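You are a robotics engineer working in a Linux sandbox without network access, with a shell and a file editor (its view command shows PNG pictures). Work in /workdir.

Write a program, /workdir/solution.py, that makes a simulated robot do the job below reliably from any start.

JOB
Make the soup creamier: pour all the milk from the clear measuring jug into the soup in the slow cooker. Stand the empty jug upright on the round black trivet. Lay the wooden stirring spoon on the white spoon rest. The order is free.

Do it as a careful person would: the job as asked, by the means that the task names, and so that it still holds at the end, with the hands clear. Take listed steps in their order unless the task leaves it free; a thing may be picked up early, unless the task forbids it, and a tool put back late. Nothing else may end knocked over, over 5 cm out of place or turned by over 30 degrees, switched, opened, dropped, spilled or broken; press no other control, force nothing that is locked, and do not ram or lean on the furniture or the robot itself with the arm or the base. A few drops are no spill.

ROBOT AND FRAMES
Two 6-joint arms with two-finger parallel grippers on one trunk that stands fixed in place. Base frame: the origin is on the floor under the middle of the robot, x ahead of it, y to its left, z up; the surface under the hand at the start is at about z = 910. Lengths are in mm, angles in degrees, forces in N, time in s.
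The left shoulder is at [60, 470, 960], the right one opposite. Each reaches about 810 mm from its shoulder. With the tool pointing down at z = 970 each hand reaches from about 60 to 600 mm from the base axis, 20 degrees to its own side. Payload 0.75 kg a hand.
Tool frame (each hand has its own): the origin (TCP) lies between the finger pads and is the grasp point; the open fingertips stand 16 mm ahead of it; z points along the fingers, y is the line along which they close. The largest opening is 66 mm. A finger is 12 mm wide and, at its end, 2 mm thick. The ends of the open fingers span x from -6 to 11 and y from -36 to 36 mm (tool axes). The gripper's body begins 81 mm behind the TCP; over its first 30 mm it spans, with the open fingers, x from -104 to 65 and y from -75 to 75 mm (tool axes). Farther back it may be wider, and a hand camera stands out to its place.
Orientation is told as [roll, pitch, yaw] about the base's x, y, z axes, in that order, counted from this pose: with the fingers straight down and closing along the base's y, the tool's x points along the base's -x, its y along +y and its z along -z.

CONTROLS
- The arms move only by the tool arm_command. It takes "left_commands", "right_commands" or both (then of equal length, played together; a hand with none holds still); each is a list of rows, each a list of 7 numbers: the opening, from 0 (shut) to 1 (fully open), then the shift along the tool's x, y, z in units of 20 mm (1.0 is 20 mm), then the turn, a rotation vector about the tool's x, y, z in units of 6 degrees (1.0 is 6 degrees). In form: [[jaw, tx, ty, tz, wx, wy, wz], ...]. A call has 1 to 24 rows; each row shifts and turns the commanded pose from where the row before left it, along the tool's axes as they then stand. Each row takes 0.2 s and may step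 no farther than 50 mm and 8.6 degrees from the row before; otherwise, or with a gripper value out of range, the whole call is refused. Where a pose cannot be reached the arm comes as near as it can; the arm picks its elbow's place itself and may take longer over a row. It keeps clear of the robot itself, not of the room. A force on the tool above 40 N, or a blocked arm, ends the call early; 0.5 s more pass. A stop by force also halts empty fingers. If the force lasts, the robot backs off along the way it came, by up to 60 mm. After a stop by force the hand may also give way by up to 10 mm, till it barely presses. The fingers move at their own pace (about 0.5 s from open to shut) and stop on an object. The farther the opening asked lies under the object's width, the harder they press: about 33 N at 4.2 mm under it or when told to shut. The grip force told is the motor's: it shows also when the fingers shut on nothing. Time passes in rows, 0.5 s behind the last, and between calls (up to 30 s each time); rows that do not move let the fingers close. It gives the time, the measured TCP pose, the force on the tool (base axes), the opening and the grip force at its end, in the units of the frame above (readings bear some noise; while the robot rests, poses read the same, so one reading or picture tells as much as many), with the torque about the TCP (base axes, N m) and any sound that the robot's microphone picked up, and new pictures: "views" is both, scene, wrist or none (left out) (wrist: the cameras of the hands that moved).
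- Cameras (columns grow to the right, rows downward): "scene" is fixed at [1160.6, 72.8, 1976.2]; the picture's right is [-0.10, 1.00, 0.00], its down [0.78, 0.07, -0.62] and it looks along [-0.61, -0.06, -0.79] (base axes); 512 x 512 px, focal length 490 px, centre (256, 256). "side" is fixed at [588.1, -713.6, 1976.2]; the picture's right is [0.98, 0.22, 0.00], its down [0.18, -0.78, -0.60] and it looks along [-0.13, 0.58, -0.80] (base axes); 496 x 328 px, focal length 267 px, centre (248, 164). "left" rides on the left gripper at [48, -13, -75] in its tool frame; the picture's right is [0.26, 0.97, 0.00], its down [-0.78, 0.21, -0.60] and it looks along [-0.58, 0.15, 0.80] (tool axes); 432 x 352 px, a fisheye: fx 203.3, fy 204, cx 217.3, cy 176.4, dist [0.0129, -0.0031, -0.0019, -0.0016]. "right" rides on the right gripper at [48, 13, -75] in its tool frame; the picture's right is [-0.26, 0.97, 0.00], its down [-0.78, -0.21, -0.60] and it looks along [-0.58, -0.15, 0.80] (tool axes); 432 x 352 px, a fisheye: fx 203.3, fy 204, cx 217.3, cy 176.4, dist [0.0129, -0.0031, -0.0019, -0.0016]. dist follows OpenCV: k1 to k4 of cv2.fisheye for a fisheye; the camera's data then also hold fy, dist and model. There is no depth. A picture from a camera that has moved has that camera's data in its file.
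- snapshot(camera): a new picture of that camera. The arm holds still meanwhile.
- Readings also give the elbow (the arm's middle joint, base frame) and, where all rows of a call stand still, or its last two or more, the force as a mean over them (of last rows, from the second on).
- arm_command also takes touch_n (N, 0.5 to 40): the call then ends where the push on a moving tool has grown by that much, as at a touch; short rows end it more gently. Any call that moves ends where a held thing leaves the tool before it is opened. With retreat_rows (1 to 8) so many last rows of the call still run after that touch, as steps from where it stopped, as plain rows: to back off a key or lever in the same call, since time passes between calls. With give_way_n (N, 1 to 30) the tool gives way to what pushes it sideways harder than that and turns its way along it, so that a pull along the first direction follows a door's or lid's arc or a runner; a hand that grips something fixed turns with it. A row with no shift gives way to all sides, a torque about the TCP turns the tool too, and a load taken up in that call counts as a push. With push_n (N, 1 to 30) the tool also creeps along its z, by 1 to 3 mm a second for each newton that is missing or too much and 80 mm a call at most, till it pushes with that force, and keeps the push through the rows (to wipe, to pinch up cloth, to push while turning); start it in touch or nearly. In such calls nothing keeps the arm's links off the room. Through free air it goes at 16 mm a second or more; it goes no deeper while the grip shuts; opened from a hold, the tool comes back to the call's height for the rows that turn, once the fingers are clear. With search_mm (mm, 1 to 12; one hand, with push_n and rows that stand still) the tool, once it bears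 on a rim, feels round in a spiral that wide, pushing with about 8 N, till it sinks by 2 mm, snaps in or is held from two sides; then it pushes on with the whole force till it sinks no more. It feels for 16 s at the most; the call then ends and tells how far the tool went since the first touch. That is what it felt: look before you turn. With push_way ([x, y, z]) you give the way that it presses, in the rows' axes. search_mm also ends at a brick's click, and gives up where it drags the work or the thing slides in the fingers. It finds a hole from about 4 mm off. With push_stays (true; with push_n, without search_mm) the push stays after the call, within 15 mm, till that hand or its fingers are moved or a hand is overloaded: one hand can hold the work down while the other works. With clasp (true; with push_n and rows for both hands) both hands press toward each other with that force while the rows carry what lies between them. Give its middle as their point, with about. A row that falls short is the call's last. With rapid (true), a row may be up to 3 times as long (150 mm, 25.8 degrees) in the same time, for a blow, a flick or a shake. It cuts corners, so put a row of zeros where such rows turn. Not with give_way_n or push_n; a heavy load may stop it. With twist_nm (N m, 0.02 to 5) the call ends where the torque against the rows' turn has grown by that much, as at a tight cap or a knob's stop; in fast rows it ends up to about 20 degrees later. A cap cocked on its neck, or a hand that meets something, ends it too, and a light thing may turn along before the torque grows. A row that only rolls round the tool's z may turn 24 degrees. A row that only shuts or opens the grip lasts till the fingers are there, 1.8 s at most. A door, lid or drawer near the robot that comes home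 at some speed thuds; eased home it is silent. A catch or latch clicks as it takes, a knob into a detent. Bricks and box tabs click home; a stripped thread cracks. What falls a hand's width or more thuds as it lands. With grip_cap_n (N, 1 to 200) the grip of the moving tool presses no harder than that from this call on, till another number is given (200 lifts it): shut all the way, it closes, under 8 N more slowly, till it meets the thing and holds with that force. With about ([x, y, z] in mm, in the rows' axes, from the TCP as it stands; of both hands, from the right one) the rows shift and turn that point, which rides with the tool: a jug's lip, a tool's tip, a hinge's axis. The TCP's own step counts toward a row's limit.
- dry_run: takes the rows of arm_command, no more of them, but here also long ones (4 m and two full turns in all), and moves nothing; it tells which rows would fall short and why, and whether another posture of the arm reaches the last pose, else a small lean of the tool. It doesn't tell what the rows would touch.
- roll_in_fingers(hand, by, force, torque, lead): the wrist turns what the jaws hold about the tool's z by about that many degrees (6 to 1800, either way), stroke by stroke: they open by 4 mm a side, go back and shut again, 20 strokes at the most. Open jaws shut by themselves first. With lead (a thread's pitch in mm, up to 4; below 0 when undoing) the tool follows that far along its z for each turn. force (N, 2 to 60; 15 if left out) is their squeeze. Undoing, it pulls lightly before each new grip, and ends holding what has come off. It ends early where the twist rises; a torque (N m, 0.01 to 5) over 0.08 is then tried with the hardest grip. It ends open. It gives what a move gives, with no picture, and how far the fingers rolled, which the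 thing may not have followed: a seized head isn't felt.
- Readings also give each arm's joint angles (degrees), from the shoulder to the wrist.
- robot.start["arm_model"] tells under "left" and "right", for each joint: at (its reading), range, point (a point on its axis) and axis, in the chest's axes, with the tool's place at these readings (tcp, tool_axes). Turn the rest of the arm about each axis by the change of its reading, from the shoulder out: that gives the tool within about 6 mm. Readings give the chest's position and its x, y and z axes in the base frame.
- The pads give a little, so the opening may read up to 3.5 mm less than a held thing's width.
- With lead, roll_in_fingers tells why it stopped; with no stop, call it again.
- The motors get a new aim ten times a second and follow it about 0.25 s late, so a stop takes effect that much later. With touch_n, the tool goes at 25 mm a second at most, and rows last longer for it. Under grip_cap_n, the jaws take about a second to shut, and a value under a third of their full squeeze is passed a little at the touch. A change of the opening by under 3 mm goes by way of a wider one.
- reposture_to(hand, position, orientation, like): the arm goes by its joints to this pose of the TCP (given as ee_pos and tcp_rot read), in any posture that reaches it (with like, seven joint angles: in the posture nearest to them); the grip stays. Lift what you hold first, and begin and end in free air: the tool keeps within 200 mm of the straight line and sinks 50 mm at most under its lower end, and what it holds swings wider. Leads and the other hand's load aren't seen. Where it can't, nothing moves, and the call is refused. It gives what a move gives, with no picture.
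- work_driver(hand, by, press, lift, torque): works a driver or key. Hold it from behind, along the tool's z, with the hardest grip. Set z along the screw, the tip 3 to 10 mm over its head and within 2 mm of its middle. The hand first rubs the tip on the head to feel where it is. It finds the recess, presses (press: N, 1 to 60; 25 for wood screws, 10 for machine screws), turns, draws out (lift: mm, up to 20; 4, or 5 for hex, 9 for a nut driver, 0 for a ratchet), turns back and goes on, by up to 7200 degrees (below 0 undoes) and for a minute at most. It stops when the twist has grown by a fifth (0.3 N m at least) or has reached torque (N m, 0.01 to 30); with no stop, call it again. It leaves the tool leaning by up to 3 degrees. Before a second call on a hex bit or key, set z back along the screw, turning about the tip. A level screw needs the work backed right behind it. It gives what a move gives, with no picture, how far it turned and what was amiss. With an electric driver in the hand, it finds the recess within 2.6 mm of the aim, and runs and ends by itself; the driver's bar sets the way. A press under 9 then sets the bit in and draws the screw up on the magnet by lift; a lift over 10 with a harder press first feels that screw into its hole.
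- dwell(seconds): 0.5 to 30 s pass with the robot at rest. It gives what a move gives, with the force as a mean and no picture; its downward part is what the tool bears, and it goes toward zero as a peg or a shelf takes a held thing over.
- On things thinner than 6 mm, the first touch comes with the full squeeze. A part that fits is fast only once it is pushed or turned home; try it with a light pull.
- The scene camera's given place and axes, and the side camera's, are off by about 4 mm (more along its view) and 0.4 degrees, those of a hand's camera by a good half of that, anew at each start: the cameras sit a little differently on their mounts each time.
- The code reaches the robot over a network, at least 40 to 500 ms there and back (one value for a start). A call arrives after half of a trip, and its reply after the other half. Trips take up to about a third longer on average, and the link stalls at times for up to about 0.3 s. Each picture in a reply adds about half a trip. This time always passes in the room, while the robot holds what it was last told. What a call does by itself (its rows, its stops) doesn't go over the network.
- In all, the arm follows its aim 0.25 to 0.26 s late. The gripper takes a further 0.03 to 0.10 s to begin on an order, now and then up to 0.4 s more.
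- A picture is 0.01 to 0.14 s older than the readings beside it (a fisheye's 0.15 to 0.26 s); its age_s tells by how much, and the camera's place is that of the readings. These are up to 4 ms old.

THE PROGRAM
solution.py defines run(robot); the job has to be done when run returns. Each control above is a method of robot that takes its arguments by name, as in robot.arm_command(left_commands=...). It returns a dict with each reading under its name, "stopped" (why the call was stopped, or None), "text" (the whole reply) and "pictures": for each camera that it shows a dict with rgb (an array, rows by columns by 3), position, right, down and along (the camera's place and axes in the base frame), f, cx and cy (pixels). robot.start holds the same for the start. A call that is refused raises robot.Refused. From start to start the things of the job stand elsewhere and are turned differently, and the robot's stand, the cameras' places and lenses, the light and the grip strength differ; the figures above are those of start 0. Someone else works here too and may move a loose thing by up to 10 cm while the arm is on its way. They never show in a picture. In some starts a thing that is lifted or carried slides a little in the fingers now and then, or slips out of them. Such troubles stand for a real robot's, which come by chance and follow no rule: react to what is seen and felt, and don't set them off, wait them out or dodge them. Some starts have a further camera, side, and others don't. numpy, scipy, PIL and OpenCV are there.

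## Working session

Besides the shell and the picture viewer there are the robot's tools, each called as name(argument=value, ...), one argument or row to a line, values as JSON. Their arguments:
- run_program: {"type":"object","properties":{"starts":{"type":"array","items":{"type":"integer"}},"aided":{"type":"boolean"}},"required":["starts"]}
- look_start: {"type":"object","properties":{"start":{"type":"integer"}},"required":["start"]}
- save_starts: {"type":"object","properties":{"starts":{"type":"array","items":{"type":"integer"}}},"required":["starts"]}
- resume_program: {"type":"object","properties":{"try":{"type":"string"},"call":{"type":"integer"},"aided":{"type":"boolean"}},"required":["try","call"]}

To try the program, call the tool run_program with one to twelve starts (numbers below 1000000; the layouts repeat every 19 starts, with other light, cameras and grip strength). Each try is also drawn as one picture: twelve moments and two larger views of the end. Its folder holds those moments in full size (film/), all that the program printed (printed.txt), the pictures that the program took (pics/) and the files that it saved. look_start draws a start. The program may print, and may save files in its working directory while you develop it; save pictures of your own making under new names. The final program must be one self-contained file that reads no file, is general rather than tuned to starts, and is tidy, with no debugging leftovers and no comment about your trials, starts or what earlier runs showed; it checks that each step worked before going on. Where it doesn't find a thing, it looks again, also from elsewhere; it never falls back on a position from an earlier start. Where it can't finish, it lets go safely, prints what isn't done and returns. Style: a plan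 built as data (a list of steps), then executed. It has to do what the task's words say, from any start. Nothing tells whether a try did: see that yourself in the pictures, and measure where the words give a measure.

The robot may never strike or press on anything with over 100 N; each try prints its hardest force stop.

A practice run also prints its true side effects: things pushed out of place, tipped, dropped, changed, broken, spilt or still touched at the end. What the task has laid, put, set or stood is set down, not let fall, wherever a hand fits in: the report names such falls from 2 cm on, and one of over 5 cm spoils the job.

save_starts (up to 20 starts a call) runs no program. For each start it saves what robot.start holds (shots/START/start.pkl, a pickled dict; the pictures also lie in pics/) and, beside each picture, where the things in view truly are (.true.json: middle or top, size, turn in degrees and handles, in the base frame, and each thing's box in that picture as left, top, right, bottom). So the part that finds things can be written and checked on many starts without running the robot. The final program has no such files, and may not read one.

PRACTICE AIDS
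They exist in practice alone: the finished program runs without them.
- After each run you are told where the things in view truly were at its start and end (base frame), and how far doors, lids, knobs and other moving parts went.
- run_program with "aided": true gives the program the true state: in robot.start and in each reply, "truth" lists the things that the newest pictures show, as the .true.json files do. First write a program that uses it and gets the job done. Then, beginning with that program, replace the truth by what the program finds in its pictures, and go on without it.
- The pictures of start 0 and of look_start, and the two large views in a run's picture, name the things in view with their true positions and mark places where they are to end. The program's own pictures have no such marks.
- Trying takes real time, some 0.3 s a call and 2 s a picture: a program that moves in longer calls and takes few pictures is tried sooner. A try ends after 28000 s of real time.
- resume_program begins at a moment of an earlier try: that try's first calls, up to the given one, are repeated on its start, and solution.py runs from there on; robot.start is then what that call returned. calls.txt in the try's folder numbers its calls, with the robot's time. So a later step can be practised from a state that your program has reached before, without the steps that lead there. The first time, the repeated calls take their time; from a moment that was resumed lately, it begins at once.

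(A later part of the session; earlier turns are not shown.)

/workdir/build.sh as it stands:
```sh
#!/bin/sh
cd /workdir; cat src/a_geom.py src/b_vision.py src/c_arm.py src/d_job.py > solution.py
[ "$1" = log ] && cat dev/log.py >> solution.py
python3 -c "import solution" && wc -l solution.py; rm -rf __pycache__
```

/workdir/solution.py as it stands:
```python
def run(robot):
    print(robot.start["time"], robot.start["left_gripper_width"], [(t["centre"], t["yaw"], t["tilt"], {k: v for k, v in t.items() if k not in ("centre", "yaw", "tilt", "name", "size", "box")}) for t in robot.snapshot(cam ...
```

```bash
cd /workdir && cat src/a_geom.py src/c_arm.py
```

```text
import re
from dataclasses import dataclass
from functools import cached_property
from typing import Callable

import cv2
import numpy as np
from scipy import fft
from scipy.spatial.transform import Rotation

TABLE = 910.0


# ---------------------------------------------------------------- poses (4 x 4; mm, degrees)

def shift(x=0.0, y=0.0, z=0.0):
    pose = np.eye(4)
    pose[:3, 3] = x, y, z
    return pose


def turn(x=0.0, y=0.0, z=0.0):
    """The pose that a rotation vector gives."""
    pose = np.eye(4)
    pose[:3, :3] = cv2.Rodrigues(np.radians([x, y, z]))[0]
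    return pose


def place(pose):
    return pose[:3, 3]


def yaw_of(pose):
    return heading(pose[:3, 0])


def tilt_of(pose):
    return np.degrees(np.arccos(np.clip(pose[2, 2], -1, 1)))


def heading(vector):
    return np.degrees(np.arctan2(vector[1], vector[0]))


def wrap(angle):
    return (angle + 180) % 360 - 180


def carry(pose, points):
    return np.asarray(points, float) @ pose[:3, :3].T + pose[:3, 3]


def inverse(pose):
    return np.linalg.inv(pose)


def rotation_vector(matrix):
    return Rotation.from_matrix(matrix[:3, :3]).as_rotvec(degrees=True)


def nudged(pose, change):
    """The pose shifted by change[:3] and turned about its own origin by change[3:], in base axes."""
    return shift(*(place(pose) + change[:3])) @ turn(*change[3:]) @ shift(*-place(pose)) @ pose


def difference(pose, start):
    """The change that nudges start into pose."""
    return np.r_[place(pose) - place(start), rotation_vector(pose[:3, :3] @ start[:3, :3].T)]


def distance(a, b):
    return np.linalg.norm(place(a) - place(b))


def flat_distance(a, b):
    return np.linalg.norm(place(a)[:2] - place(b)[:2])


def pointing(yaw, dip):
    """Tool axes with the fingers heading at yaw and dipping below the level, the camera underneath."""
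    return turn(z=yaw) @ turn(y=dip + 90)


def facing(tool):
    """The yaw that pointing() would take for this tool pose."""
    return wrap(heading(tool[:3, 1]) - 90)


def levelled(pose):
    return shift(*place(pose)) @ turn(z=yaw_of(pose))


def on_table(pose):
    return shift(*place(pose)[:2], TABLE) @ turn(z=yaw_of(pose))


def unit(vectors):
    return vectors / (np.linalg.norm(vectors, axis=-1, keepdims=True) + 1e-9)


def way_out(point, pose, span, clearance):
    """The level shift that takes a point to a clearance from the span of a pose's x axis."""
    along = np.clip(carry(inverse(pose), point)[0], *span)
    away = (point - carry(pose, (along, 0, 0))) * (1, 1, 0)
    return unit(away) * max(0.0, clearance - np.linalg.norm(away))


# ---------------------------------------------------------------- the arms

FULL_OPENING = 66.0
SHUT = 0.8              # under this width, the fingertips have met
EASY_STRETCH = 0.91     # on a straighter arm, the friction of the joints reads as a blow


class Trouble(Exception):
    """A step did not work."""


@dataclass
class Load:
    """A thing in a hand."""
    name: str
    grip: np.ndarray        # the hand's pose in the thing's frame
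    origin: np.ndarray      # where the thing was taken from
    hooked: bool            # it hangs on a finger by a handle, even when the fingertips meet


def between(start, end, mm, degrees):
    """Poses on the straight way from start to end, no farther apart than mm and degrees."""
    change = difference(end, start)
    count = int(max(1, np.ceil(np.linalg.norm(change[:3]) / mm), np.ceil(np.linalg.norm(change[3:]) / degrees)))
    return [nudged(start, change * (i + 1) / count) for i in range(count)]


class Arm:
    """One arm, moved by poses in the base frame."""

    def __init__(self, robot, side):
        self.robot, self.side, self.reading = robot, side, robot.start
        self.aim = self.home = self.pose
        self.opening, self.load = FULL_OPENING, None
        model = robot.start["arm_model"][side]
        shoulder, elbow, wrist = (np.array(model["point"][i]) for i in (1, 3, 5))
        self.shoulder = shoulder + robot.start["chest position"]
        self.links = [np.linalg.norm(link) for link in (elbow - shoulder, wrist - elbow, model["tcp"] - wrist)]

    @property
    def pose(self):
        roll, pitch, yaw = self.reading[self.side + "_tcp_rot"]
        return shift(*self.reading[self.side + "_ee_pos"]) @ turn(z=yaw) @ turn(y=pitch) @ turn(x=roll) @ turn(y=180)

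    @property
    def width(self):
        return self.reading[self.side + "_gripper_width"]

    @property
    def twist(self):
        return np.dot(self.reading[self.side + "_torque"], self.pose[:3, 2])

    def inward(self, point):
        """The level direction from a point to the shoulder."""
        return unit((self.shoulder - point) * (1, 1, 0))

    def stretch(self, pose):
        """The wrist's distance from the shoulder, as a share of the straight arm."""
        return np.linalg.norm(carry(pose, (0, 0, -self.links[2])) - self.shoulder) / sum(self.links[:2])

    def within_reach(self, pose):
        """A pose in free air, drawn toward the shoulder as far as the arm needs."""
        nearer = [shift(*self.inward(place(pose)) * mm) @ pose for mm in range(0, 300, 5)]
        return next((near for near in nearer if self.stretch(near) < EASY_STRETCH), pose)

    def rows(self, poses):
        steps = [inverse(before) @ pose for before, pose in zip([self.aim, *poses], poses)]
        return [[self.opening / FULL_OPENING, *(place(step) / 20).tolist(), *(rotation_vector(step) / 6).tolist()]
                for step in steps]

    def play(self, poses):
        """Go through the poses, one a row, watching the way and the grip."""
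        for batch in (poses[i:i + 24] for i in range(0, len(poses), 24)):
            self.reading = self.robot.arm_command(**{self.side + "_commands": self.rows(batch)})
            stopped, short = self.reading["stopped"], re.search(r"out of reach\D*(\d+)", self.reading["text"])
            last_reached = [self.aim, *batch][int(short[1]) - 1 if short else -1]
            self.aim = self.pose if stopped or short else last_reached
            if self.load and not self.load.hooked and (self.width < SHUT or "left the tool" in (stopped or "")):
                lost, self.load = self.load, None
                raise Trouble(f"the {lost.name} slipped out of the {self.side} hand")
            if short and not stopped:
                self.reposture(last_reached)
            if stopped or not np.allclose(last_reached, batch[-1]):
                raise Trouble(f"the {self.side} arm did not get there: {stopped or 'out of reach'}")

    def reposture(self, pose):
        """Go to a pose by the joints, which also makes the commanded pose known again."""
        angles = Rotation.from_matrix((pose @ turn(y=180))[:3, :3]).as_euler("xyz", degrees=True)
        self.reading = self.robot.reposture_to(hand=self.side, position=place(pose).tolist(), orientation=angles.tolist(),
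                                               like=list(self.reading[self.side + "_joint angles"]))
        self.aim = pose

    def move(self, *targets, mm=20, degrees=6):
        self.play([pose for start, end in zip([self.aim, *targets], targets) for pose in between(start, end, mm, degrees)])

    def swing(self, target, **pace):
        """Move, taking a wide turn by way of facing ahead, where the wrist has room."""
        start, end = facing(self.aim), facing(target)
        halfway = shift(*(place(self.aim) + place(target)) / 2) @ pointing((start + end) / 2, 90)
        self.move(*([halfway] if abs(end - start) > 150 else []), target, **pace)

    def settle(self, target):
        """Make up for the soft joints until the hand rests at the target."""
        for _ in range(4):
            error = difference(target, self.pose)
            if np.linalg.norm(error[:3]) < 1.5 and np.linalg.norm(error[3:]) < 1.5:
                break
            self.move(nudged(self.aim, error), mm=10)

    def lower(self, height, stall):
        """Sink until something bears the hand, at about that height: two steps then gain less than stall."""
        heights = [place(self.pose)[2]] * 2
        while heights[-1] > height - 20:
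            self.move(shift(z=-4) @ self.aim)
            heights.append(place(self.pose)[2])
            pressing = self.reading[self.side + "_force"][2] > 18 or len(heights) > 50
            if pressing and heights[-1] > height + 20:
                self.move(shift(z=40) @ self.aim, mm=10)
                raise Trouble(f"something is in the {self.side} hand's way")
            if pressing or (heights[-1] < height + 12 and heights[-3] - heights[-1] < stall):
                self.move(shift(z=8) @ self.aim)
                return
        if self.width < SHUT:
            self.load = None
        raise Trouble(f"the {self.side} hand found nothing to bear it")

    def wait(self, seconds):
        self.play([self.aim] * round(seconds / 0.2))

    def set_opening(self, opening):
        self.opening = opening
        self.wait(0.8)

    def look(self):
        self.wait(0.2)
        return View(self.robot.snapshot(camera=self.side)["pictures"][self.side], self.pose, self.width)

    def park(self):
        self.opening = FULL_OPENING
        self.swing(self.home, mm=25, degrees=7)
```

```bash
cd /workdir && cat src/b_vision.py
```

```text
# ---------------------------------------------------------------- pictures

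LENS_CIRCLE = 1.08      # radians from a fisheye's axis that hold picture
FINGER = np.array([(14, -3, 5), (5, -3, 5), (-19, 4, -60), (-14, 4, -75), (28, 4, -48), (29, 22, -47),
                   (29, 22, -60), (23, 25, -75), (-14, 25, -75)], float)


class View:
    """A picture with its camera, and which of its pixels show the room."""

    def __init__(self, picture, tool=None, opening=None):
        self.lens = picture
        self.rgb = np.asarray(picture["rgb"], np.float32)
        self.eye = np.asarray(picture["position"], float)
        self.axes = np.array([picture["right"], picture["down"], picture["along"]], float)
        self.on_hand = tool is not None
        self.shown = np.zeros(self.rgb.shape[:2], np.float32)
        self.shown[3:-3, 3:-3] = 1
        if self.on_hand:
            rows, columns = np.indices(self.shown.shape)
            self.shown[np.hypot(columns - picture["cx"], rows - picture["cy"]) > LENS_CIRCLE * picture["f"]] = 0
            for side in (-1, 1):
                self.hide(carry(tool, (FINGER + (0, opening / 2, 0)) * (1, side, 1)))

    def project(self, points):
        x, y, z = np.moveaxis((points - self.eye) @ self.axes.T, -1, 0)
        lens = self.lens
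        if lens.get("model") == "fisheye":
            radius = np.hypot(x, y) + 1e-9
            angle = np.arctan2(radius, z)
            scale = angle * np.polyval([*lens["dist"][::-1], 1], np.minimum(angle, 1.4) ** 2) / radius
        else:
            scale = 1 / np.maximum(z, 1)
        return np.stack([lens["cx"] + lens["f"] * scale * x, lens["cy"] + lens.get("fy", lens["f"]) * scale * y], -1)

    def hide(self, corners):
        """Rule out the pixels that a convex body covers."""
        hull = cv2.convexHull(np.int32(np.round(self.project(corners))))
        cv2.fillConvexPoly(self.shown, hull, 0)
        cv2.polylines(self.shown, [hull], True, 0, 7)

    @cached_property
    def smooth(self):
        return cv2.GaussianBlur(self.rgb, (0, 0), 0.7)

    @cached_property
    def edges(self):
        return edge_directions(self.smooth, self.white)

    def edge_along(self, pixels, normals):
        """At each pixel, how well an edge with that normal shows, from -1 to 1."""
        return (sample(self.edges, pixels) * doubled(normals)).sum(-1) * sample(self.shown, pixels)

    @cached_property
    def white(self):
        """The colour of white things on the table in this picture."""
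        rgb, shown = self.from_above(TABLE, TABLE_AREA, 10.0)
        pixels = rgb[shown > 0.5] if (shown > 0.5).sum() > 200 else self.rgb.reshape(-1, 3)
        level = pixels.min(1)
        return np.maximum(pixels[level >= np.percentile(level, 92)].mean(0), 100)

    def from_above(self, height, area, pitch):
        """The picture laid flat on a level plane; rows run along y and columns along x."""
        x, y = np.meshgrid(np.arange(area[0], area[1], pitch), np.arange(area[2], area[3], pitch))
        pixels = self.project(np.stack([x, y, np.full_like(x, height)], -1))
        return sample(self.smooth, pixels), sample(self.shown, pixels)


def sample(image, pixels):
    return cv2.remap(image, np.ascontiguousarray(pixels, np.float32), None, cv2.INTER_LINEAR)


def edge_directions(rgb, white):
    """Per pixel, the direction across its edge as a doubled angle, of length 1 where the edge is clear."""
    dx, dy = (cv2.Sobel(rgb, -1, *order, scale=1 / 8) for order in ((1, 0), (0, 1)))
    xx, yy, xy = (cv2.GaussianBlur(part.mean(2), (0, 0), 0.7) for part in (dx * dx, dy * dy, dx * dy))
    faint = float(0.012 * white.mean()) ** 2
    return np.dstack([xx - yy, 2 * xy]) / (xx + yy + faint)[..., None]


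def doubled(normals):
    x, y = normals[..., 0], normals[..., 1]
    return np.stack([x * x - y * y, 2 * x * y], -1)


def across(tangents):
    return unit(tangents[..., ::-1] * (1, -1))


# ---------------------------------------------------------------- the shapes of the things

TABLE_AREA = (150.0, 950.0, -800.0, 620.0)

JUG_HEIGHT, JUG_FOOT, JUG_MOUTH, SPOUT = 145.0, 50.0, 60.0, 12.0
HANDLE_THICKNESS, HANDLE_WIDTH = 10.6, 21.6
HANDLE_LINE = [(93, 36), (95.6, 115), (94.4, 121.3), (90.7, 126.9), (85, 130.6), (78.5, 131.8), (63, 131.8)]
CROCK_HEIGHT, CROCK_OPENING, CROCK_OUTSIDE = 217.0, (139.0, 108.0), (172.0, 140.0)
TRIVET_HEIGHT, TRIVET_RADIUS = 19.0, 90.0
SPOON_PROFILE = [(-164.5, 2), (-160, 8), (-153, 12.8), (-143, 13.6), (-36, 11.2), (24, 9.9), (51, 10.3), (60, 14.2),
                 (73, 21.5), (85, 27), (102, 31.6), (121, 33.5), (138, 32.2), (153, 27.3), (160, 19), (164.5, 7)]
REST_PROFILE = [(-109, 6), (-103.5, 17), (-91, 22.7), (-17, 24), (-1.5, 35.5), (16, 43.5), (44, 47.5), (70, 44.5),
                (88, 36), (100, 25), (109, 10)]


@dataclass(frozen=True)
class Shape:
    """How a thing looks, in its own frame: origin on the table, x along the thing."""
    name: str
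    outline: Callable       # the eye's place -> the lines that show as edges
    level_lines: list       # those of them that are level and the same from everywhere
    patch: list             # level rings that bound a part of known colour
    colour: Callable        # white-balanced pixels -> how well each fits that colour, 0 to 1
    yaws: range
    sure: float = 0.72      # the least merit that counts as a find
    has_handle: bool = False


def oval(a, b, z, count=48):
    angles = np.linspace(0, 2 * np.pi, count + 1)
    return np.c_[a * np.cos(angles), b * np.sin(angles), np.full(count + 1, z)]


def evenly(line, step):
    line = np.asarray(line, float)
    length = np.r_[0, np.cumsum(np.linalg.norm(np.diff(line, axis=0), axis=1))]
    marks = np.linspace(0, length[-1], max(3, int(length[-1] / step) + 1))
    return np.stack([np.interp(marks, length, column) for column in line.T], -1)


def mirrored(profile, z):
    half = np.c_[profile, np.full(len(profile), z)]
    return evenly(np.vstack([half, half[::-1] * (1, -1, 1), half[:1]]), 7)


def ramp(value, zero, one):
    return np.clip((value - zero) / (one - zero), 0, 1)


def saturation(rgb):
    return 1 - rgb.min(-1) / (rgb.max(-1) + 0.02)


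def white_glaze(rgb):
    return ramp(rgb.min(-1), 0.5, 0.75) * ramp(saturation(rgb), 0.35, 0.2)


def milk_white(rgb):
    return ramp(rgb.min(-1), 0.2, 0.35) * ramp(saturation(rgb), 0.4, 0.25)


def cast_iron(rgb):
    return ramp(rgb.max(-1), 0.75, 0.5) * ramp(saturation(rgb), 0.5, 0.3)


def light_wood(rgb):
    return ramp(rgb[..., 1], 0.22, 0.36) * ramp(1 - rgb[..., 2] / (rgb[..., 0] + 0.02), 0.15, 0.35)


def jug_rim():
    rim = oval(1, 1, JUG_HEIGHT, 60)
    from_spout = np.arctan2(rim[:, 1], -rim[:, 0])
    rim[:, :2] *= (JUG_MOUTH + SPOUT * np.exp(-(from_spout / 0.3) ** 2))[:, None]
    return rim


RIM = jug_rim()
HANDLE = evenly([(x, 0, z) for x, z in HANDLE_LINE], 4.5)


def handle_outline(eye):
    def skin(directions):
        return (directions * HANDLE_THICKNESS + np.tanh(5 * directions) * (0, HANDLE_WIDTH - HANDLE_THICKNESS, 0)) / 2
    sight = unit(HANDLE - eye)
    out = unit(np.cross(np.gradient(HANDLE, axis=0), sight))
    angles = np.radians(np.linspace(20, 160, 9))[:, None]
    round_end = np.cos(angles) * out[0] + np.sin(angles) * np.cross(out[0], sight[0])
    return [HANDLE + skin(out), HANDLE - skin(out), HANDLE[0] + skin(round_end)]


def jug_outline(eye):
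    taper = (JUG_MOUTH - JUG_FOOT) / JUG_HEIGHT
    half = np.arccos(np.clip((JUG_FOOT + taper * eye[2]) / (np.hypot(*eye[:2]) + 1e-9), -1, 0.99))
    front = np.radians(heading(eye)) + half * np.linspace(-1, 1, 21)
    lines = [RIM, np.c_[JUG_FOOT * np.cos(front), JUG_FOOT * np.sin(front), np.ones(21)]]
    heights = np.linspace(6, 105, 15)
    for angle in front[[0, -1]]:
        radii = JUG_FOOT + taper * heights
        lines.append(np.c_[radii * np.cos(angle), radii * np.sin(angle), heights])
    return lines + handle_outline(eye)


def flat_shape(name, lines, *looks):
    return Shape(name, lambda eye: lines, lines, *looks)


def jug_shape(level):
    radius = JUG_FOOT - 2.5 + (JUG_MOUTH - JUG_FOOT) * level / JUG_HEIGHT
    milk = oval(radius, radius, level, 52)
    return Shape("measuring jug", lambda eye: jug_outline(eye) + [milk], [oval(JUG_MOUTH, JUG_MOUTH, JUG_HEIGHT), milk],
                 [oval(42, 42, level)], milk_white, range(1), sure=0.55, has_handle=True)


FULL_JUG, EMPTY_JUG = jug_shape(28.4), jug_shape(3.0)
CROCK = flat_shape("slow cooker", [oval(*CROCK_OPENING, CROCK_HEIGHT - 9, 72), oval(*CROCK_OUTSIDE, CROCK_HEIGHT - 6, 72)],
                   [oval(166, 134, CROCK_HEIGHT - 6), oval(146, 115, CROCK_HEIGHT - 6)], white_glaze, range(0, 180, 6), 0.6)
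TRIVET = flat_shape("trivet", [oval(89, 89, TRIVET_HEIGHT - 3, 72)],
                    [oval(88, 88, TRIVET_HEIGHT - 3), oval(78, 78, TRIVET_HEIGHT - 3)], cast_iron, range(1), 0.6)
SPOON = flat_shape("wooden spoon", [mirrored(SPOON_PROFILE, 6)], [mirrored(SPOON_PROFILE, 6)], light_wood, range(0, 360, 3))
REST = flat_shape("spoon rest", [mirrored(REST_PROFILE, 22)], [mirrored(REST_PROFILE, 22)], white_glaze, range(0, 360, 4))


# ---------------------------------------------------------------- finding a shape in a picture

@dataclass
class Sighting:
    pose: np.ndarray
    shown: float        # the share of the outline that lies in view
    matched: float      # the share of the whole outline that lies on edges of the picture
    colour: float

    @property
    def merit(self):
        """How sure a find this is, from 0 to 1; most of the thing has to be in view."""
        return self.matched / max(self.shown, 0.6) * min(1.0, self.colour / 0.6)

    @property
    def fit(self):
        """How well the part in view fits, from 0 to 1."""
        return self.matched / max(self.shown, 0.25)


def trace(view, outline, pose):
    """The outline's points in the thing's frame, and their pixels and normals in the picture."""
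    lines = outline(carry(inverse(pose), view.eye))
    points = np.vstack(lines)
    tangents = unit(np.vstack([np.gradient(line, axis=0) for line in lines]))
    pixels = view.project(carry(pose, points))
    return points, pixels, across(view.project(carry(pose, points + tangents)) - pixels)


def nearest_edges(view, pixels, normals, reach):
    """Along each normal, the offset of the likeliest edge and how clear it is (0 to 1)."""
    steps = np.arange(-reach - 1, reach + 1.01, 0.5)
    probes = pixels[:, None] + normals[:, None] * steps[:, None]
    beside = across(normals)[:, None] * 1.3
    profile = sum(sample(view.smooth, probes + side * beside) for side in (-1, 0, 1)) / 3
    slope = np.sqrt(((profile[:, 2:] - profile[:, :-2]) ** 2).mean(2))
    before, here, after = slope[:, :-2], slope[:, 1:-1], slope[:, 2:]
    steps, probes = steps[2:-2], probes[:, 2:-2]
    clear = ramp(view.edge_along(probes, normals[:, None]), 0.05, 0.5) * (here > before) * (here >= after)
    rank = clear * here ** 0.4 * np.exp(-(steps / reach) ** 2)
    best = np.arange(len(pixels)), rank.argmax(1)
    peak = (after[best] - before[best]) / (2 * here[best] - before[best] - after[best] + 1e-6)
    return steps[best[1]] + 0.25 * np.clip(peak, -1, 1), clear[best]


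def polish(view, shape, pose, prior, spread):
    """Pull the pose onto the picture's edges; it is held to the prior by the spread of its six parts."""
    probes = 0.1 * np.eye(6)
    for reach in (6, 5, 4, 3, 2.5, 2, 2):
        points, pixels, normals = trace(view, shape.outline, pose)
        offsets, clear = nearest_edges(view, pixels, normals, reach)
        slopes = np.stack([((view.project(carry(nudged(pose, probe), points)) - pixels) * normals).sum(1) / 0.1
                           for probe in probes], 1)
        astray, change, noise = difference(pose, prior), np.zeros(6), reach / 3
        for _ in range(4):
            weights = clear / (noise ** 2 + (offsets - slopes @ change) ** 2) / 2
            change = np.linalg.solve(slopes.T * weights @ slopes + np.diag(spread ** -2),
                                     slopes.T * weights @ offsets - astray / spread ** 2)
        pose = nudged(pose, change)
    return judge(view, shape, pose)


def judge(view, shape, pose):
    _, pixels, normals = trace(view, shape.outline, pose)
    offsets, clear = nearest_edges(view, pixels, normals, 2.5)
    shown = sample(view.shown, pixels[None])[0]
    mask, half = patch_mask(shape, 0, 4.0)
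    inside = np.c_[(columns - half) * 4.0, (rows - half) * 4.0, np.full(len(rows), shape.patch[0][0, 2])]
    spots = view.project(carry(pose, inside))[None]
    seen = sample(view.shown, spots)
    colour = (shape.colour(sample(view.smooth, spots) / view.white) * seen).sum() / (seen.sum() + 1)
    return Sighting(pose, shown.mean(), (clear * ramp(np.abs(offsets), 1.8, 0.8)).mean(), colour)


def patch_mask(shape, yaw, pitch):
    half = int(np.linalg.norm(shape.patch[0][:, :2], axis=1).max() / pitch) + 1
    mask = np.zeros((2 * half + 1,) * 2, np.float32)
    cv2.fillPoly(mask, [np.int32(np.round(carry(turn(z=yaw), ring)[:, :2] / pitch)) + half for ring in shape.patch], 1)
    return mask, half


def line_kernel(line, yaw, pitch):
    line = carry(turn(z=yaw), evenly(line, pitch))[:, :2]
    half = int(np.abs(line).max() / pitch) + 2
    kernel = np.zeros((2 * half + 1, 2 * half + 1, 2), np.float32)
    columns, rows = (np.int32(np.round(line / pitch)) + half).T
    np.add.at(kernel, (rows, columns), doubled(across(np.gradient(line, axis=0))) / len(line))
    return kernel


def candidates(view, shape, area, floor, count=4, pitch=4.0):
    """The level poses in the area at which the shape's level lines and colour fit best."""
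    rgb, shown = view.from_above(floor + shape.patch[0][0, 2], area, pitch)
    size = [fft.next_fast_len(int(n + 180 / pitch), True) for n in shown.shape]
    tint = fft.rfft2(np.float32((shape.colour(rgb / view.white) - 0.5) * shown), size)
    fields = []
    for line in shape.level_lines:
        rgb, shown = view.from_above(floor + line[0, 2], area, pitch)
        inside = cv2.erode(shown, np.ones((3, 3), np.uint8))
        fields += [fft.rfft2(part * inside, size) for part in cv2.split(edge_directions(rgb, view.white))]

    def correlate(spectra, kernels):
        product = 0
        for spectrum, kernel in zip(spectra, kernels):
            padded = np.zeros(size, np.float32)
            span = np.arange(len(kernel)) - len(kernel) // 2
            padded[np.ix_(-span, -span)] = kernel
            product = product + spectrum * fft.rfft2(padded)
        return fft.irfft2(product, size)[:shown.shape[0], :shown.shape[1]]

    scores = []
    for yaw in shape.yaws:
        lines = [part for line in shape.level_lines for part in cv2.split(line_kernel(line, yaw, pitch))]
        mask, _ = patch_mask(shape, yaw, pitch)
        scores.append(correlate(fields, lines) * (0.5 + correlate([tint], [mask / mask.sum()])))
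    score, which = np.max(scores, 0), np.argmax(scores, 0)
    for _ in range(count):
        row, column = np.unravel_index(score.argmax(), score.shape)
        yield shift(area[0] + column * pitch, area[2] + row * pitch, floor) @ turn(z=shape.yaws[which[row, column]])
        cv2.circle(score, (int(column), int(row)), int(25 / pitch), -1, -1)


def handle_turns(view, pose):
    """The jug's pose turned about its axis to the two yaws at which handle and spout fit best."""
    def outline(eye):
        return handle_outline(eye) + [RIM[22:39]]
    poses = [pose @ turn(z=yaw) for yaw in range(0, 360, 3)]
    traces = [trace(view, outline, turned) for turned in poses]
    score = view.edge_along(np.array([t[1] for t in traces]), np.array([t[2] for t in traces])).mean(1)
    first = score.argmax()
    score[np.abs(wrap(3 * (np.arange(len(poses)) - first))) < 20] = -1
    return [poses[first], poses[score.argmax()]]


def spread_of(view):
    """How far a level thing may seem out of place and tilted, given how well the camera's pose is known."""
    return np.array([30, 30, 10, 3, 3, 30.0] if view.on_hand else [30, 30, 4, 0.4, 0.4, 30.0])


def around(pose, mm):
    x, y, _ = place(pose)
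    return x - mm, x + mm, y - mm, y + mm


def search(view, shape, area=TABLE_AREA, floor=TABLE):
    """The best sighting of the shape standing anywhere in the area."""
    found, spread = [], spread_of(view)
    for pose in candidates(view, shape, area, floor):
        if shape.has_handle:
            round_body = flat_shape(shape.name, shape.level_lines, shape.patch, shape.colour, shape.yaws)
            body = polish(view, round_body, pose, pose, spread).pose
            found += [polish(view, shape, turned, shift(*place(pose)) @ turn(z=yaw_of(turned)), spread)
                      for turned in handle_turns(view, body)]
        else:
            found.append(polish(view, shape, pose, pose, spread))
    return max(found, key=lambda sighting: sighting.merit)


def track(view, shape, guess, reach=(30, 30, 18), spread=None):
    """The best sighting of the shape within reach of a guessed pose."""
    moves = np.stack(np.meshgrid(*(np.arange(-r, r + 1, 3.0) for r in reach)), -1).reshape(-1, 3)
    points, _, normals = trace(view, shape.outline, guess)
    score = view.edge_along(view.project(carry(guess, points[::2]) + moves[:, None]), normals[::2]).mean(1)
    found = []
    for _ in range(3):
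        move = moves[score.argmax()]
        found.append(polish(view, shape, shift(*move) @ guess, guess, np.array(spread or spread_of(view), float)))
        score[np.linalg.norm(moves - move, axis=1) < 10] = -1
    return max(found, key=lambda sighting: sighting.matched)


def spot(view, shape, guess):
    """The shape's pose at a guess, where it may be half hidden, or wherever it has been pushed from there; else None."""
    near = track(view, shape, guess)
    if near.fit > 0.8 and near.shown > 0.4 and near.colour > 0.4:
        return near.pose
    best = max(near, search(view, shape, around(guess, 300), place(guess)[2]), key=lambda sighting: sighting.merit)
    return best.pose if best.merit > shape.sure else None


def hide_spoon(view, spoon):
    for part in (SPOON_PROFILE[:7], SPOON_PROFILE[6:]):
        view.hide(carry(spoon, np.vstack([mirrored(part, 2), mirrored(part, 10)])))
```

```bash
cd /workdir && cat dev/log.py; cat dev/mk.py; ls runs | tail -40; sed -n 95,125p runs/024_start69/calls.txt | cut -c1-200
```

```text
# ======== development logging
import pickle, time, builtins
def print(*a):
    with open('log.txt','a') as f: builtins.print(*a,file=f)
    if not str(a[0]).startswith((' ','==')) or 'MOVED' in a[0] or 'SOUND' in a[0]: builtins.print(*[str(x)[:170] for x in a])
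np.set_printoptions(suppress=True,precision=1,linewidth=220)
_T={}; _pic=[0]
def _P(p): return np.r_[place(p),yaw_of(p),rotation_vector(p[:3,:3]@levelled(p)[:3,:3].T)[:2]]
_NAMES={'slow cooker':'stoneware crock'}
def _true(name):
    o=_T.get(_NAMES.get(name,name))
    if not o: return ''
    P=shift(*o['centre'])@turn(z=o['yaw'])
    if 'jug' in name: P=P@shift(x=-14)
    return 'true %s yaw %s tilt %s z %s'%(place(P),o['yaw'],o['tilt'],o['foot_top_z'])
def _wrap(name):
    f=globals()[name]
    def g(view,shape,*a,**k):
        _d[0]+=1; r=f(view,shape,*a,**k); _d[0]-=1
        if _d[0]==0:
            print('   #%d %s %s %s'%(view.n,view.cam,name,shape.name+(' (empty)' if shape is EMPTY_JUG else '')),_P(r.pose),'merit %.2f fit %.2f shown %.2f col %.2f'%(r.merit,r.fit,r.shown,r.colour),_true(shape.name))
            _LOG.append(dict(n=view.n,cam=view.cam,fn=name,shape=shape.name,empty=shape is EMPTY_JUG,args=a,pose=r.pose,merit=r.merit,fit=r.fit,shown=r.shown,tool=view.tool,opening=view.opening,truth=dict(_T))); pickle.dump(_LOG,open('log.pkl','wb'))
        return r
    globals()[name]=g
_d=[0]; _LOG=[]; _last=['']
for _n in('search','track'): _wrap(_n)
_vi=View.__init__
def _init(self,picture,tool=None,opening=None): _vi(self,picture,tool,opening); self.n=_pic[0]; self.cam=_last[0]; self.tool=tool; self.opening=opening
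View.__init__=_init
def _show(a,tag):
    r=a.reading;h=a.side
    print('   %s %s t %.0f'%(h,tag,r['time']),place(a.pose),'err',difference(a.pose,a.aim)[:3],'F',r[h+'_force'],'tw %.2f'%(np.dot(r[h+'_torque'],a.pose[:3,2])),'gf',r[h+'_gripper_force'],'w',a.width,'q',np.delete(r[h+'_joint angles'],2).round(0),r.get('stopped') or '',_true(a.load.name) if a.load else '',r.get('sound') or '')
_low=[False]
_play=Arm.play
def _p(self,poses):
    try: _play(self,poses)
    finally:
        if 'out of reach' in self.reading['text']: print('   SHORT',[l for l in self.reading['text'].split('\n') if 'out of reach' in l])
        if len(poses)>5 or _low[0] or self.reading.get('stopped'): _show(self,'lower' if _low[0] else 'move')
Arm.play=_p
_lower=Arm.lower
def _l(self,h,s):
    print('   lower to %.1f'%h); _low[0]=True
    try: return _lower(self,h,s)
    finally: _low[0]=False
Arm.lower=_l
_attempt=attempt
def attempt(job,*steps):
    def named(s):
        def g(job): print('==',s.__name__); s(job)
        g.__name__=s.__name__; return g
    return _attempt(job,*map(named,steps))
_J=[]
_ji=Job.__init__
def _jinit(s,r): _ji(s,r); _J.append(s)
Job.__init__=_jinit
def _held(n): return any(a.load and a.load.name==n for j in _J for a in(j.left,j.right))
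class _R:
    def __init__(s,r): s.r=r; s.start=r.start; s.Refused=r.Refused; s.note(r.start)
    def note(s,o):
        t=o.get('truth') or []
        for x in t:
            old=_T.get(x['name'])
            if old and x['name'] in('measuring jug','stoneware crock','trivet','wooden spoon','spoon rest') and not _held(x['name']) and np.hypot(*np.subtract(x['centre'],old['centre'])[:2])>12: print('   MOVED',x['name'],old['centre'],old['yaw'],'->',x['centre'],x['yaw'],'t',o.get('time'))
            if x['name'] in('measuring jug','stoneware crock','trivet','wooden spoon','spoon rest'): _T[x['name']]=x
        if 'text' in o:
            for l in o['text'].split('\n'):
                if any(k in l.lower() for k in('sound','thud','heard','click')): print('   SOUND',l)
        return o
    def snapshot(s,camera): _pic[0]+=1; _last[0]=camera; return s.note(s.r.snapshot(camera=camera))
    def arm_command(s,**k): return s.note(s.r.arm_command(**k))
    def reposture_to(s,**k): print('   REPOSTURE',k); return s.note(s.r.reposture_to(**k))
_run=run
def run(robot): _run(_R(robot))
_grasp=grasp
def grasp(arm,*a):
    try: _grasp(arm,*a)
    finally: _show(arm,'grasped')
_release=release
def release(arm,o):
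    n=arm.load.name; b=_true(n); _release(arm,o); _show(arm,'released'); print('     ',b); arm.look(); print('     ',_true(n))
# mk.py "{start: scenario}" -> builds a scenario solution.py
import sys,pickle,hashlib,numpy as np,subprocess
sc=eval(sys.argv[1]); sig={}
for i in sc:
    d=pickle.load(open(f'/workdir/shots/{i}/start.pkl','rb')); sig[hashlib.md5(np.round(d['pictures']['scene']['position'],1).tobytes()).hexdigest()[:8]]=i
assert len(sig)==len(sc)
subprocess.run(['/workdir/build.sh','log'])
open('/workdir/solution.py','a').write('\nSCENARIOS=%r\n_SIG=%r\n'%(sc,sig)+open('/workdir/dev/scen.py').read())
018_start41
018_start42
018_start43
018_start48
019_start39
019_start40
019_start42
019_start43
019_start44
020_start40
020_start42
020_start45
020_start46
021_start51
021_start52
021_start53
021_start54
021_start55
021_start56
021_start58
021_start59
021_start60
021_start61
021_start63
021_start66
022_start56
023_start63
024_start46
024_start47
024_start56
024_start63
024_start69
024_start74
025_start69
026_start69
027_start69
028_start69
029_start69
030_start69
031_start69
95 121.3 s snapshot
96 123.1 s arm_command
97 124.0 s arm_command
98 125.0 s arm_command
99 125.1 s snapshot
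100 127.1 s arm_command
101 128.7 s arm_command
102 129.6 s arm_command
103 130.5 s arm_command
104 130.7 s snapshot
105 132.7 s arm_command
106 134.1 s arm_command
107 136.4 s arm_command
108 140.5 s arm_command
109 145.3 s arm_command
110 145.5 s snapshot
111 146.4 s snapshot
112 153.1 s arm_command
113 154.2 s arm_command
114 160.1 s arm_command
115 165.4 s arm_command
116 170.2 s arm_command
117 176.1 s arm_command
118 178.6 s arm_command
119 178.8 s snapshot
120 179.3 s snapshot
121 182.9 s arm_command
122 183.8 s arm_command
123 184.1 s snapshot
124 189.9 s arm_command
125 192.7 s arm_command
```

```bash
cd /workdir && grep -n -A14 "== pick_up_jug" runs/024_start69/log.txt | cut -c1-260; grep -n -A22 "== lift_jug" runs/024_start69/log.txt | cut -c1-260; for r in 025 026 027 028 029 030 031; do echo $r; cat runs/${r}_start69/printed.txt | cut -c1-300; done; ls runs/024_start69 runs/024_start69/film; cat shots/69/pics/000_scene.true.json | head -80
```

```text
71:== pick_up_jug
72-   #22 scene search measuring jug [740.4 -39.8 919.6  72.    0.2  -0. ] merit 0.50 fit 0.50 shown 1.00 col 1.00 true [380. 151. 983.] yaw 90.0 tilt 1 z [909.0, 1056.0]
73-   #23 side search measuring jug [378.4 147.3 916.   89.   -0.1  -0.2] merit 0.81 fit 0.81 shown 1.00 col 1.00 true [380. 151. 983.] yaw 90.0 tilt 1 z [909.0, 1056.0]
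74-   left move t 109 [ 209.7  148.3 1184.6] err [-1.5  1.  -3.1] F [0.4, 10.7, -8.8] tw 0.05 gf 0.0 w 65.9 q [ 86.  -5.  81. -40.  99.  77.]   
75-   #24 left track measuring jug [373.3 144.5 916.6  88.8  -1.4   0.5] merit 0.82 fit 0.82 shown 1.00 col 1.00 true [380. 151. 983.] yaw 90.0 tilt 1 z [909.0, 1056.0]
76-   left move t 113 [ 267.2  237.9 1118.3] err [-2.1 -4.4 -4.4] F [-0.1, -9.7, 5.2] tw -0.04 gf 0.0 w 65.9 q [ 74. -22. 112. -44.  79.  77.]   
77-   #25 left track measuring jug [373.9 146.2 915.4  88.5  -0.6   0.6] merit 0.85 fit 0.85 shown 0.86 col 1.00 true [380. 151. 983.] yaw 90.0 tilt 1 z [909.0, 1056.0]
78-   left move t 119 [ 287.2  245.8 1041.6] err [1.3 0.3 1.8] F [3.1, -0.5, 4.8] tw -0.02 gf 0.2 w 65.9 q [ 81. -16. 140. -83.  73. 123.]   
79-   #26 left track measuring jug [372.2 147.5 911.2  90.7  -0.5   0.7] merit 0.72 fit 0.72 shown 0.61 col 1.00 true [380. 151. 983.] yaw 90.0 tilt 1 z [909.0, 1056.0]
80-   #27 left track measuring jug [372.2 147.6 911.6  92.   -0.3   1.2] merit 0.61 fit 0.77 shown 0.47 col 0.99 true [380. 151. 983.] yaw 90.0 tilt 1 z [909.0, 1056.0]
81-   #28 left track measuring jug [372.6 146.7 913.5  91.9  -1.1   1.9] merit 0.47 fit 0.80 shown 0.35 col 0.99 true [380. 151. 983.] yaw 90.0 tilt 1 z [909.0, 1056.0]
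82-   left grasped t 134 [ 376.1  242.4 1010.3] err [-0.4  0.8 -0.2] F [-4.1, 6.6, -0.7] tw -0.00 gf 33.1 w 9.3 q [ 62.  -4. 135. -95.  60. 129.]  true [380. 149. 983.] yaw 90.0 tilt 1 z [909.0, 1056.0] 
83-== lift_jug
84-   left move t 136 [ 376.7  241.3 1035.3] err [  0.2  -0.3 -15.2] F [-0.5, -2.2, -13.5] tw 0.33 gf 32.8 w 9.3 q [ 62.  -7. 132. -89.  59. 118.]  true [382.2 151.  997. ] yaw 91.0 tilt 7 z [915.0, 1080.0] 
85-   left move t 140 [ 373.   238.9 1286. ] err [-0.9 -2.8 -5. ] F [-2.7, 10.5, -11.9] tw 0.27 gf 33.0 w 8.9 q [ 63. -16.  92. -68.  70.  67.]  true [ 376.  148. 1242.] yaw 94.0 tilt 14 z [1150.0, 1334.0] 
83:== lift_jug
84-   left move t 136 [ 376.7  241.3 1035.3] err [  0.2  -0.3 -15.2] F [-0.5, -2.2, -13.5] tw 0.33 gf 32.8 w 9.3 q [ 62.  -7. 132. -89.  59. 118.]  true [382.2 151.  997. ] yaw 91.0 tilt 7 z [915.0, 1080.0] 
85-   left move t 140 [ 373.   238.9 1286. ] err [-0.9 -2.8 -5. ] F [-2.7, 10.5, -11.9] tw 0.27 gf 33.0 w 8.9 q [ 63. -16.  92. -68.  70.  67.]  true [ 376.  148. 1242.] yaw 94.0 tilt 14 z [1150.0, 1334.0] 
86-== pour_milk
87-   left move t 145 [ 493.2  438.2 1275.8] err [-0.5 -2.8 -5.2] F [-10.0, 3.8, -12.7] tw 0.33 gf 33.1 w 8.9 q [ 21. -16.  93. -56.  49.  56.]  true [ 524.2  351.  1232. ] yaw 112.0 tilt 15 z [1140.0, 1325.0] 
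88-   #29 scene search slow cooker [651.5 240.7 920.3  75.8   0.2   0.5] merit 0.78 fit 0.78 shown 1.00 col 0.99 true [ 650.  250. 1055.] yaw 76.0 tilt 0 z [984.0, 1127.0]
89-   #30 side search slow cooker [648.9 245.3 912.8  74.9   0.2   0.2] merit 0.90 fit 0.90 shown 1.00 col 1.00 true [ 650.  250. 1055.] yaw 76.0 tilt 0 z [984.0, 1127.0]
90-   left move t 154 [ 615.1  378.  1351.1] err [ 2.7 -3.  -6.4] F [-17.0, 7.0, -17.6] tw 0.06 gf 33.2 w 8.9 q [ 22.  14.  48. -49.  51. -19.]  true [ 614.5  360.1 1261. ] yaw 96.0 tilt 64 z [1147.0, 1375.0] 
91-   left move t 165 [ 630.3  247.4 1332.9] err [ 13.7  -8.6 -22.8] F [21.0, -10.0, 10.1] tw -0.03 gf 32.5 w 7.7 q [  21.   13.   60.    1.   16. -106.]  true [ 667.   309.5 1263. ] yaw -125.0 tilt 107 z [1156.0, 1370.0] 
92-   left move t 170 [ 629.5  247.9 1332.9] err [ 12.9  -8.1 -22.8] F [16.0, -7.8, 6.5] tw -0.05 gf 33.6 w 7.7 q [  21.   13.   60.    1.   16. -106.]  true [ 666.2  309.3 1263. ] yaw -126.0 tilt 106 z [1157.0, 1370.0] 
93-   left move t 179 [ 517.3  428.5 1270.3] err [  7.5  -4.6 -10.7] F [12.9, -5.3, 6.9] tw 0.09 gf 33.2 w 5.6 q [ 22. -10.  88. -58.  51.  58.]  true [ 538.   336.9 1234. ] yaw 111.0 tilt 14 z [1144.0, 1324.0] 
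94-== stand_jug
95-   #31 scene search trivet [415.  -87.5 910.8  -0.5  -0.1  -0.2] merit 0.82 fit 0.82 shown 1.00 col 0.99 true [420. -80. 920.] yaw 90.0 tilt 0 z [911.0, 929.0]
96-   #32 side search trivet [419.3 -81.8 910.2  -0.9   0.1  -0.2] merit 0.88 fit 0.88 shown 1.00 col 0.98 true [420. -80. 920.] yaw 90.0 tilt 0 z [911.0, 929.0]
97-   right move t 183 [ 328.8 -271.1 1221.3] err [-3.6 -2.9 -4. ] F [-9.6, -5.1, -10.7] tw -0.01 gf 0.0 w 66.0 q [ 22. -20.  88.  26.  82. -40.]   
98-   #33 right track trivet [412.4 -97.2 894.5  -0.4  -1.1   2.3] merit 0.95 fit 0.95 shown 1.00 col 0.96 true [420. -80. 920.] yaw 90.0 tilt 0 z [911.0, 929.0]
99-   left move t 193 [ 462.4  -16.8 1112.3] err [ 1.6 -2.  -0.7] F [-0.6, -3.1, 3.2] tw 0.03 gf 33.0 w 5.6 q [ 60.  21.  79. -77.  31.  84.]  true [ 407.4  -91.4 1076. ] yaw 62.0 tilt 13 z [988.0, 1165.0] 
100-   #34 right track trivet [411.6 -96.8 896.5  -6.9   0.5   2.8] merit 0.85 fit 0.85 shown 1.00 col 0.93 true [420. -80. 920.] yaw 90.0 tilt 0 z [911.0, 929.0]
101-   #34 right track measuring jug (empty) [388.3 -98.  950.8  61.5   0.7   2.2] merit 0.42 fit 0.42 shown 1.00 col 1.00 true [ 407.4  -91.4 1035. ] yaw 62.0 tilt 13 z [946.0, 1123.0]
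102-   #34 right track measuring jug (empty) [390.5 -93.2 946.8  61.1   6.7  10. ] merit 0.61 fit 0.61 shown 1.00 col 1.00 true [ 407.4  -91.4 1035. ] yaw 62.0 tilt 13 z [946.0, 1123.0]
103-   #34 right track measuring jug (empty) [ 392.2 -100.2  950.9   57.1   -2.3   -2.7] merit 0.38 fit 0.38 shown 0.99 col 1.00 true [ 407.4  -91.4 1035. ] yaw 62.0 tilt 13 z [946.0, 1123.0]
104-   #34 right track measuring jug (empty) [389.5 -97.6 949.5  60.6  -1.    1.9] merit 0.43 fit 0.43 shown 1.00 col 1.00 true [ 407.4  -91.4 1035. ] yaw 62.0 tilt 13 z [946.0, 1123.0]
105-   #34 right track measuring jug (empty) [389.8 -96.5 951.7  61.7   4.1   0.1] merit 0.41 fit 0.41 shown 1.00 col 1.00 true [ 407.4  -91.4 1035. ] yaw 62.0 tilt 13 z [946.0, 1123.0]
025
158.8 7.8 [([646.0, 344.0, 1246.0], 84.0, 86, {'foot_top_z': [1154.0, 1337.0], 'handles': [[646.0, 342.0, 1326.0]]})]
026
177.1 5.5 [([532.0, 350.0, 1235.0], 111.0, 14, {'foot_top_z': [1145.0, 1325.0], 'handles': [[505.0, 426.0, 1247.0]]})]
027
152.9 8.8 [([614.0, 374.0, 1261.0], 96.0, 64, {'foot_top_z': [1147.0, 1375.0], 'handles': [[612.0, 403.0, 1336.0]]})]
028
143.9 8.8 [([520.0, 365.0, 1232.0], 113.0, 14, {'foot_top_z': [1140.0, 1324.0], 'handles': [[491.0, 439.0, 1247.0]]})]
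029
132.8 9.4 [([380.0, 163.0, 983.0], 90.0, 1, {'foot_top_z': [909.0, 1056.0], 'handles': [[381.0, 243.0, 990.0]]})]
030
139.1 8.4 [([374.0, 162.0, 1242.0], 94.0, 11, {'foot_top_z': [1152.0, 1332.0], 'handles': [[369.0, 241.0, 1257.0]]})]
031
135.1 9.2 [([382.0, 165.0, 999.0], 91.0, 6, {'foot_top_z': [917.0, 1081.0], 'handles': [[381.0, 244.0, 1015.0]]})]
runs/024_start69:
calls.txt
film
film.png
log.pkl
log.txt
pics
printed.txt
solution.py

runs/024_start69/film:
00_0s.png
01_17s.png
02_28s.png
03_50s.png
04_61s.png
05_86s.png
06_101s.png
07_121s.png
08_145s.png
09_176s.png
10_202s.png
11_247s.png
{"time_s": 0.0, "things": [{"name": "measuring jug", "centre": [380.0, 165.0, 983.0], "size": [173.0, 120.0, 145.0], "yaw": 90.0, "tilt": 1, "foot_top_z": [909.0, 1056.0], "handles": [[380.0, 245.0, 989.0]], "box": [286, 258, 354, 311]}, {"name": "stoneware crock", "centre": [650.0, 250.0, 1055.0], "size": [356.0, 281.0, 143.0], "yaw": 76.0, "tilt": 0, "foot_top_z": [984.0, 1127.0], "handles": [[608.0, 81.0, 1119.0], [692.0, 419.0, 1119.0]], "box": [293, 278, 484, 380]}, {"name": "trivet", "centre": [420.0, -80.0, 920.0], "size": [180.0, 180.0, 18.0], "yaw": 90.0, "tilt": 0, "foot_top_z": [911.0, 929.0], "box": [187, 300, 258, 350]}, {"name": "wooden spoon", "centre": [399.0, -350.0, 917.0], "size": [329.0, 68.0, 12.0], "yaw": 90.0, "tilt": 3, "foot_top_z": [909.0, 925.0], "box": [54, 312, 183, 328]}, {"name": "spoon rest", "centre": [529.0, -323.0, 925.0], "size": [218.0, 95.0, 28.0], "yaw": -96.0, "tilt": 6, "foot_top_z": [905.0, 944.0], "box": [70, 339, 163, 368]}, {"name": "pepper shaker", "centre": [360.0, -580.0, 954.0], "size": [42.0, 42.0, 88.0], "yaw": 130.0, "tilt": 0, "foot_top_z": [910.0, 998.0], "box": [20, 287, 43, 319]}, {"name": "carrot piece", "centre": [590.0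, 351.0, 1094.0], "size": [10.0, 10.0, 19.0], "yaw": 76.0, "tilt": 5, "foot_top_z": [1083.0, 1104.0], "box": [421, 308, 428, 317]}, {"name": "potato chunk", "centre": [583.0, 311.0, 1093.0], "size": [22.0, 20.0, 16.0], "yaw": 76.0, "tilt": 0, "foot_top_z": [1085.0, 1101.0], "box": [399, 305, 410, 316]}, {"name": "potato chunk", "centre": [592.0, 311.0, 1072.0], "size": [35.0, 36.0, 27.0], "yaw": 76.0, "tilt": 0, "foot_top_z": [1059.0, 1085.0], "box": [396, 313, 414, 327]}, {"name": "beef crumble", "centre": [600.0, 313.0, 1094.0], "size": [15.0, 14.0, 17.0], "yaw": 76.0, "tilt": 0, "foot_top_z": [1085.0, 1102.0], "box": [402, 312, 411, 323]}, {"name": "potato chunk", "centre": [591.0, 311.0, 1040.0], "size": [34.0, 32.0, 37.0], "yaw": 76.0, "tilt": 0, "foot_top_z": [1022.0, 1059.0]}, {"name": "melting cheese piece", "centre": [626.0, 348.0, 1097.0], "size": [21.0, 29.0, 23.0], "yaw": 76.0, "tilt": 0, "foot_top_z": [1085.0, 1108.0], "box": [425, 316, 435, 330]}, {"name": "potato chunk", "centre": [589.0, 275.0, 1072.0], "size": [39.0, 42.0, 26.0], "yaw": 76.0, "tilt": 0, "foot_top_z": [1059.0, 1085.0], "box": [378, 314, 396, 330]}, {"name": "carrot piece", "centre": [603.0, 285.0, 1094.0], "size": [12.0, 11.0, 17.0], "yaw": 76.0, "tilt": 0, "foot_top_z": [1085.0, 1102.0], "box": [392, 313, 398, 322]}, {"name": "slow cooker cord", "centre": [348.0, 345.0, 822.0], "corners": [[293.0, 404.0, 872.0], [318.0, 259.0, 732.0], [520.0, 282.0, 955.0], [520.0, 282.0, 955.0]], "top_z": 957.0}, {"name": "potato chunk", "centre": [597.0, 263.0, 1094.0], "size": [35.0, 35.0, 18.0], "yaw": 76.0, "tilt": 0, "foot_top_z": [1085.0, 1104.0], "box": [374, 308, 392, 323]}]}
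```

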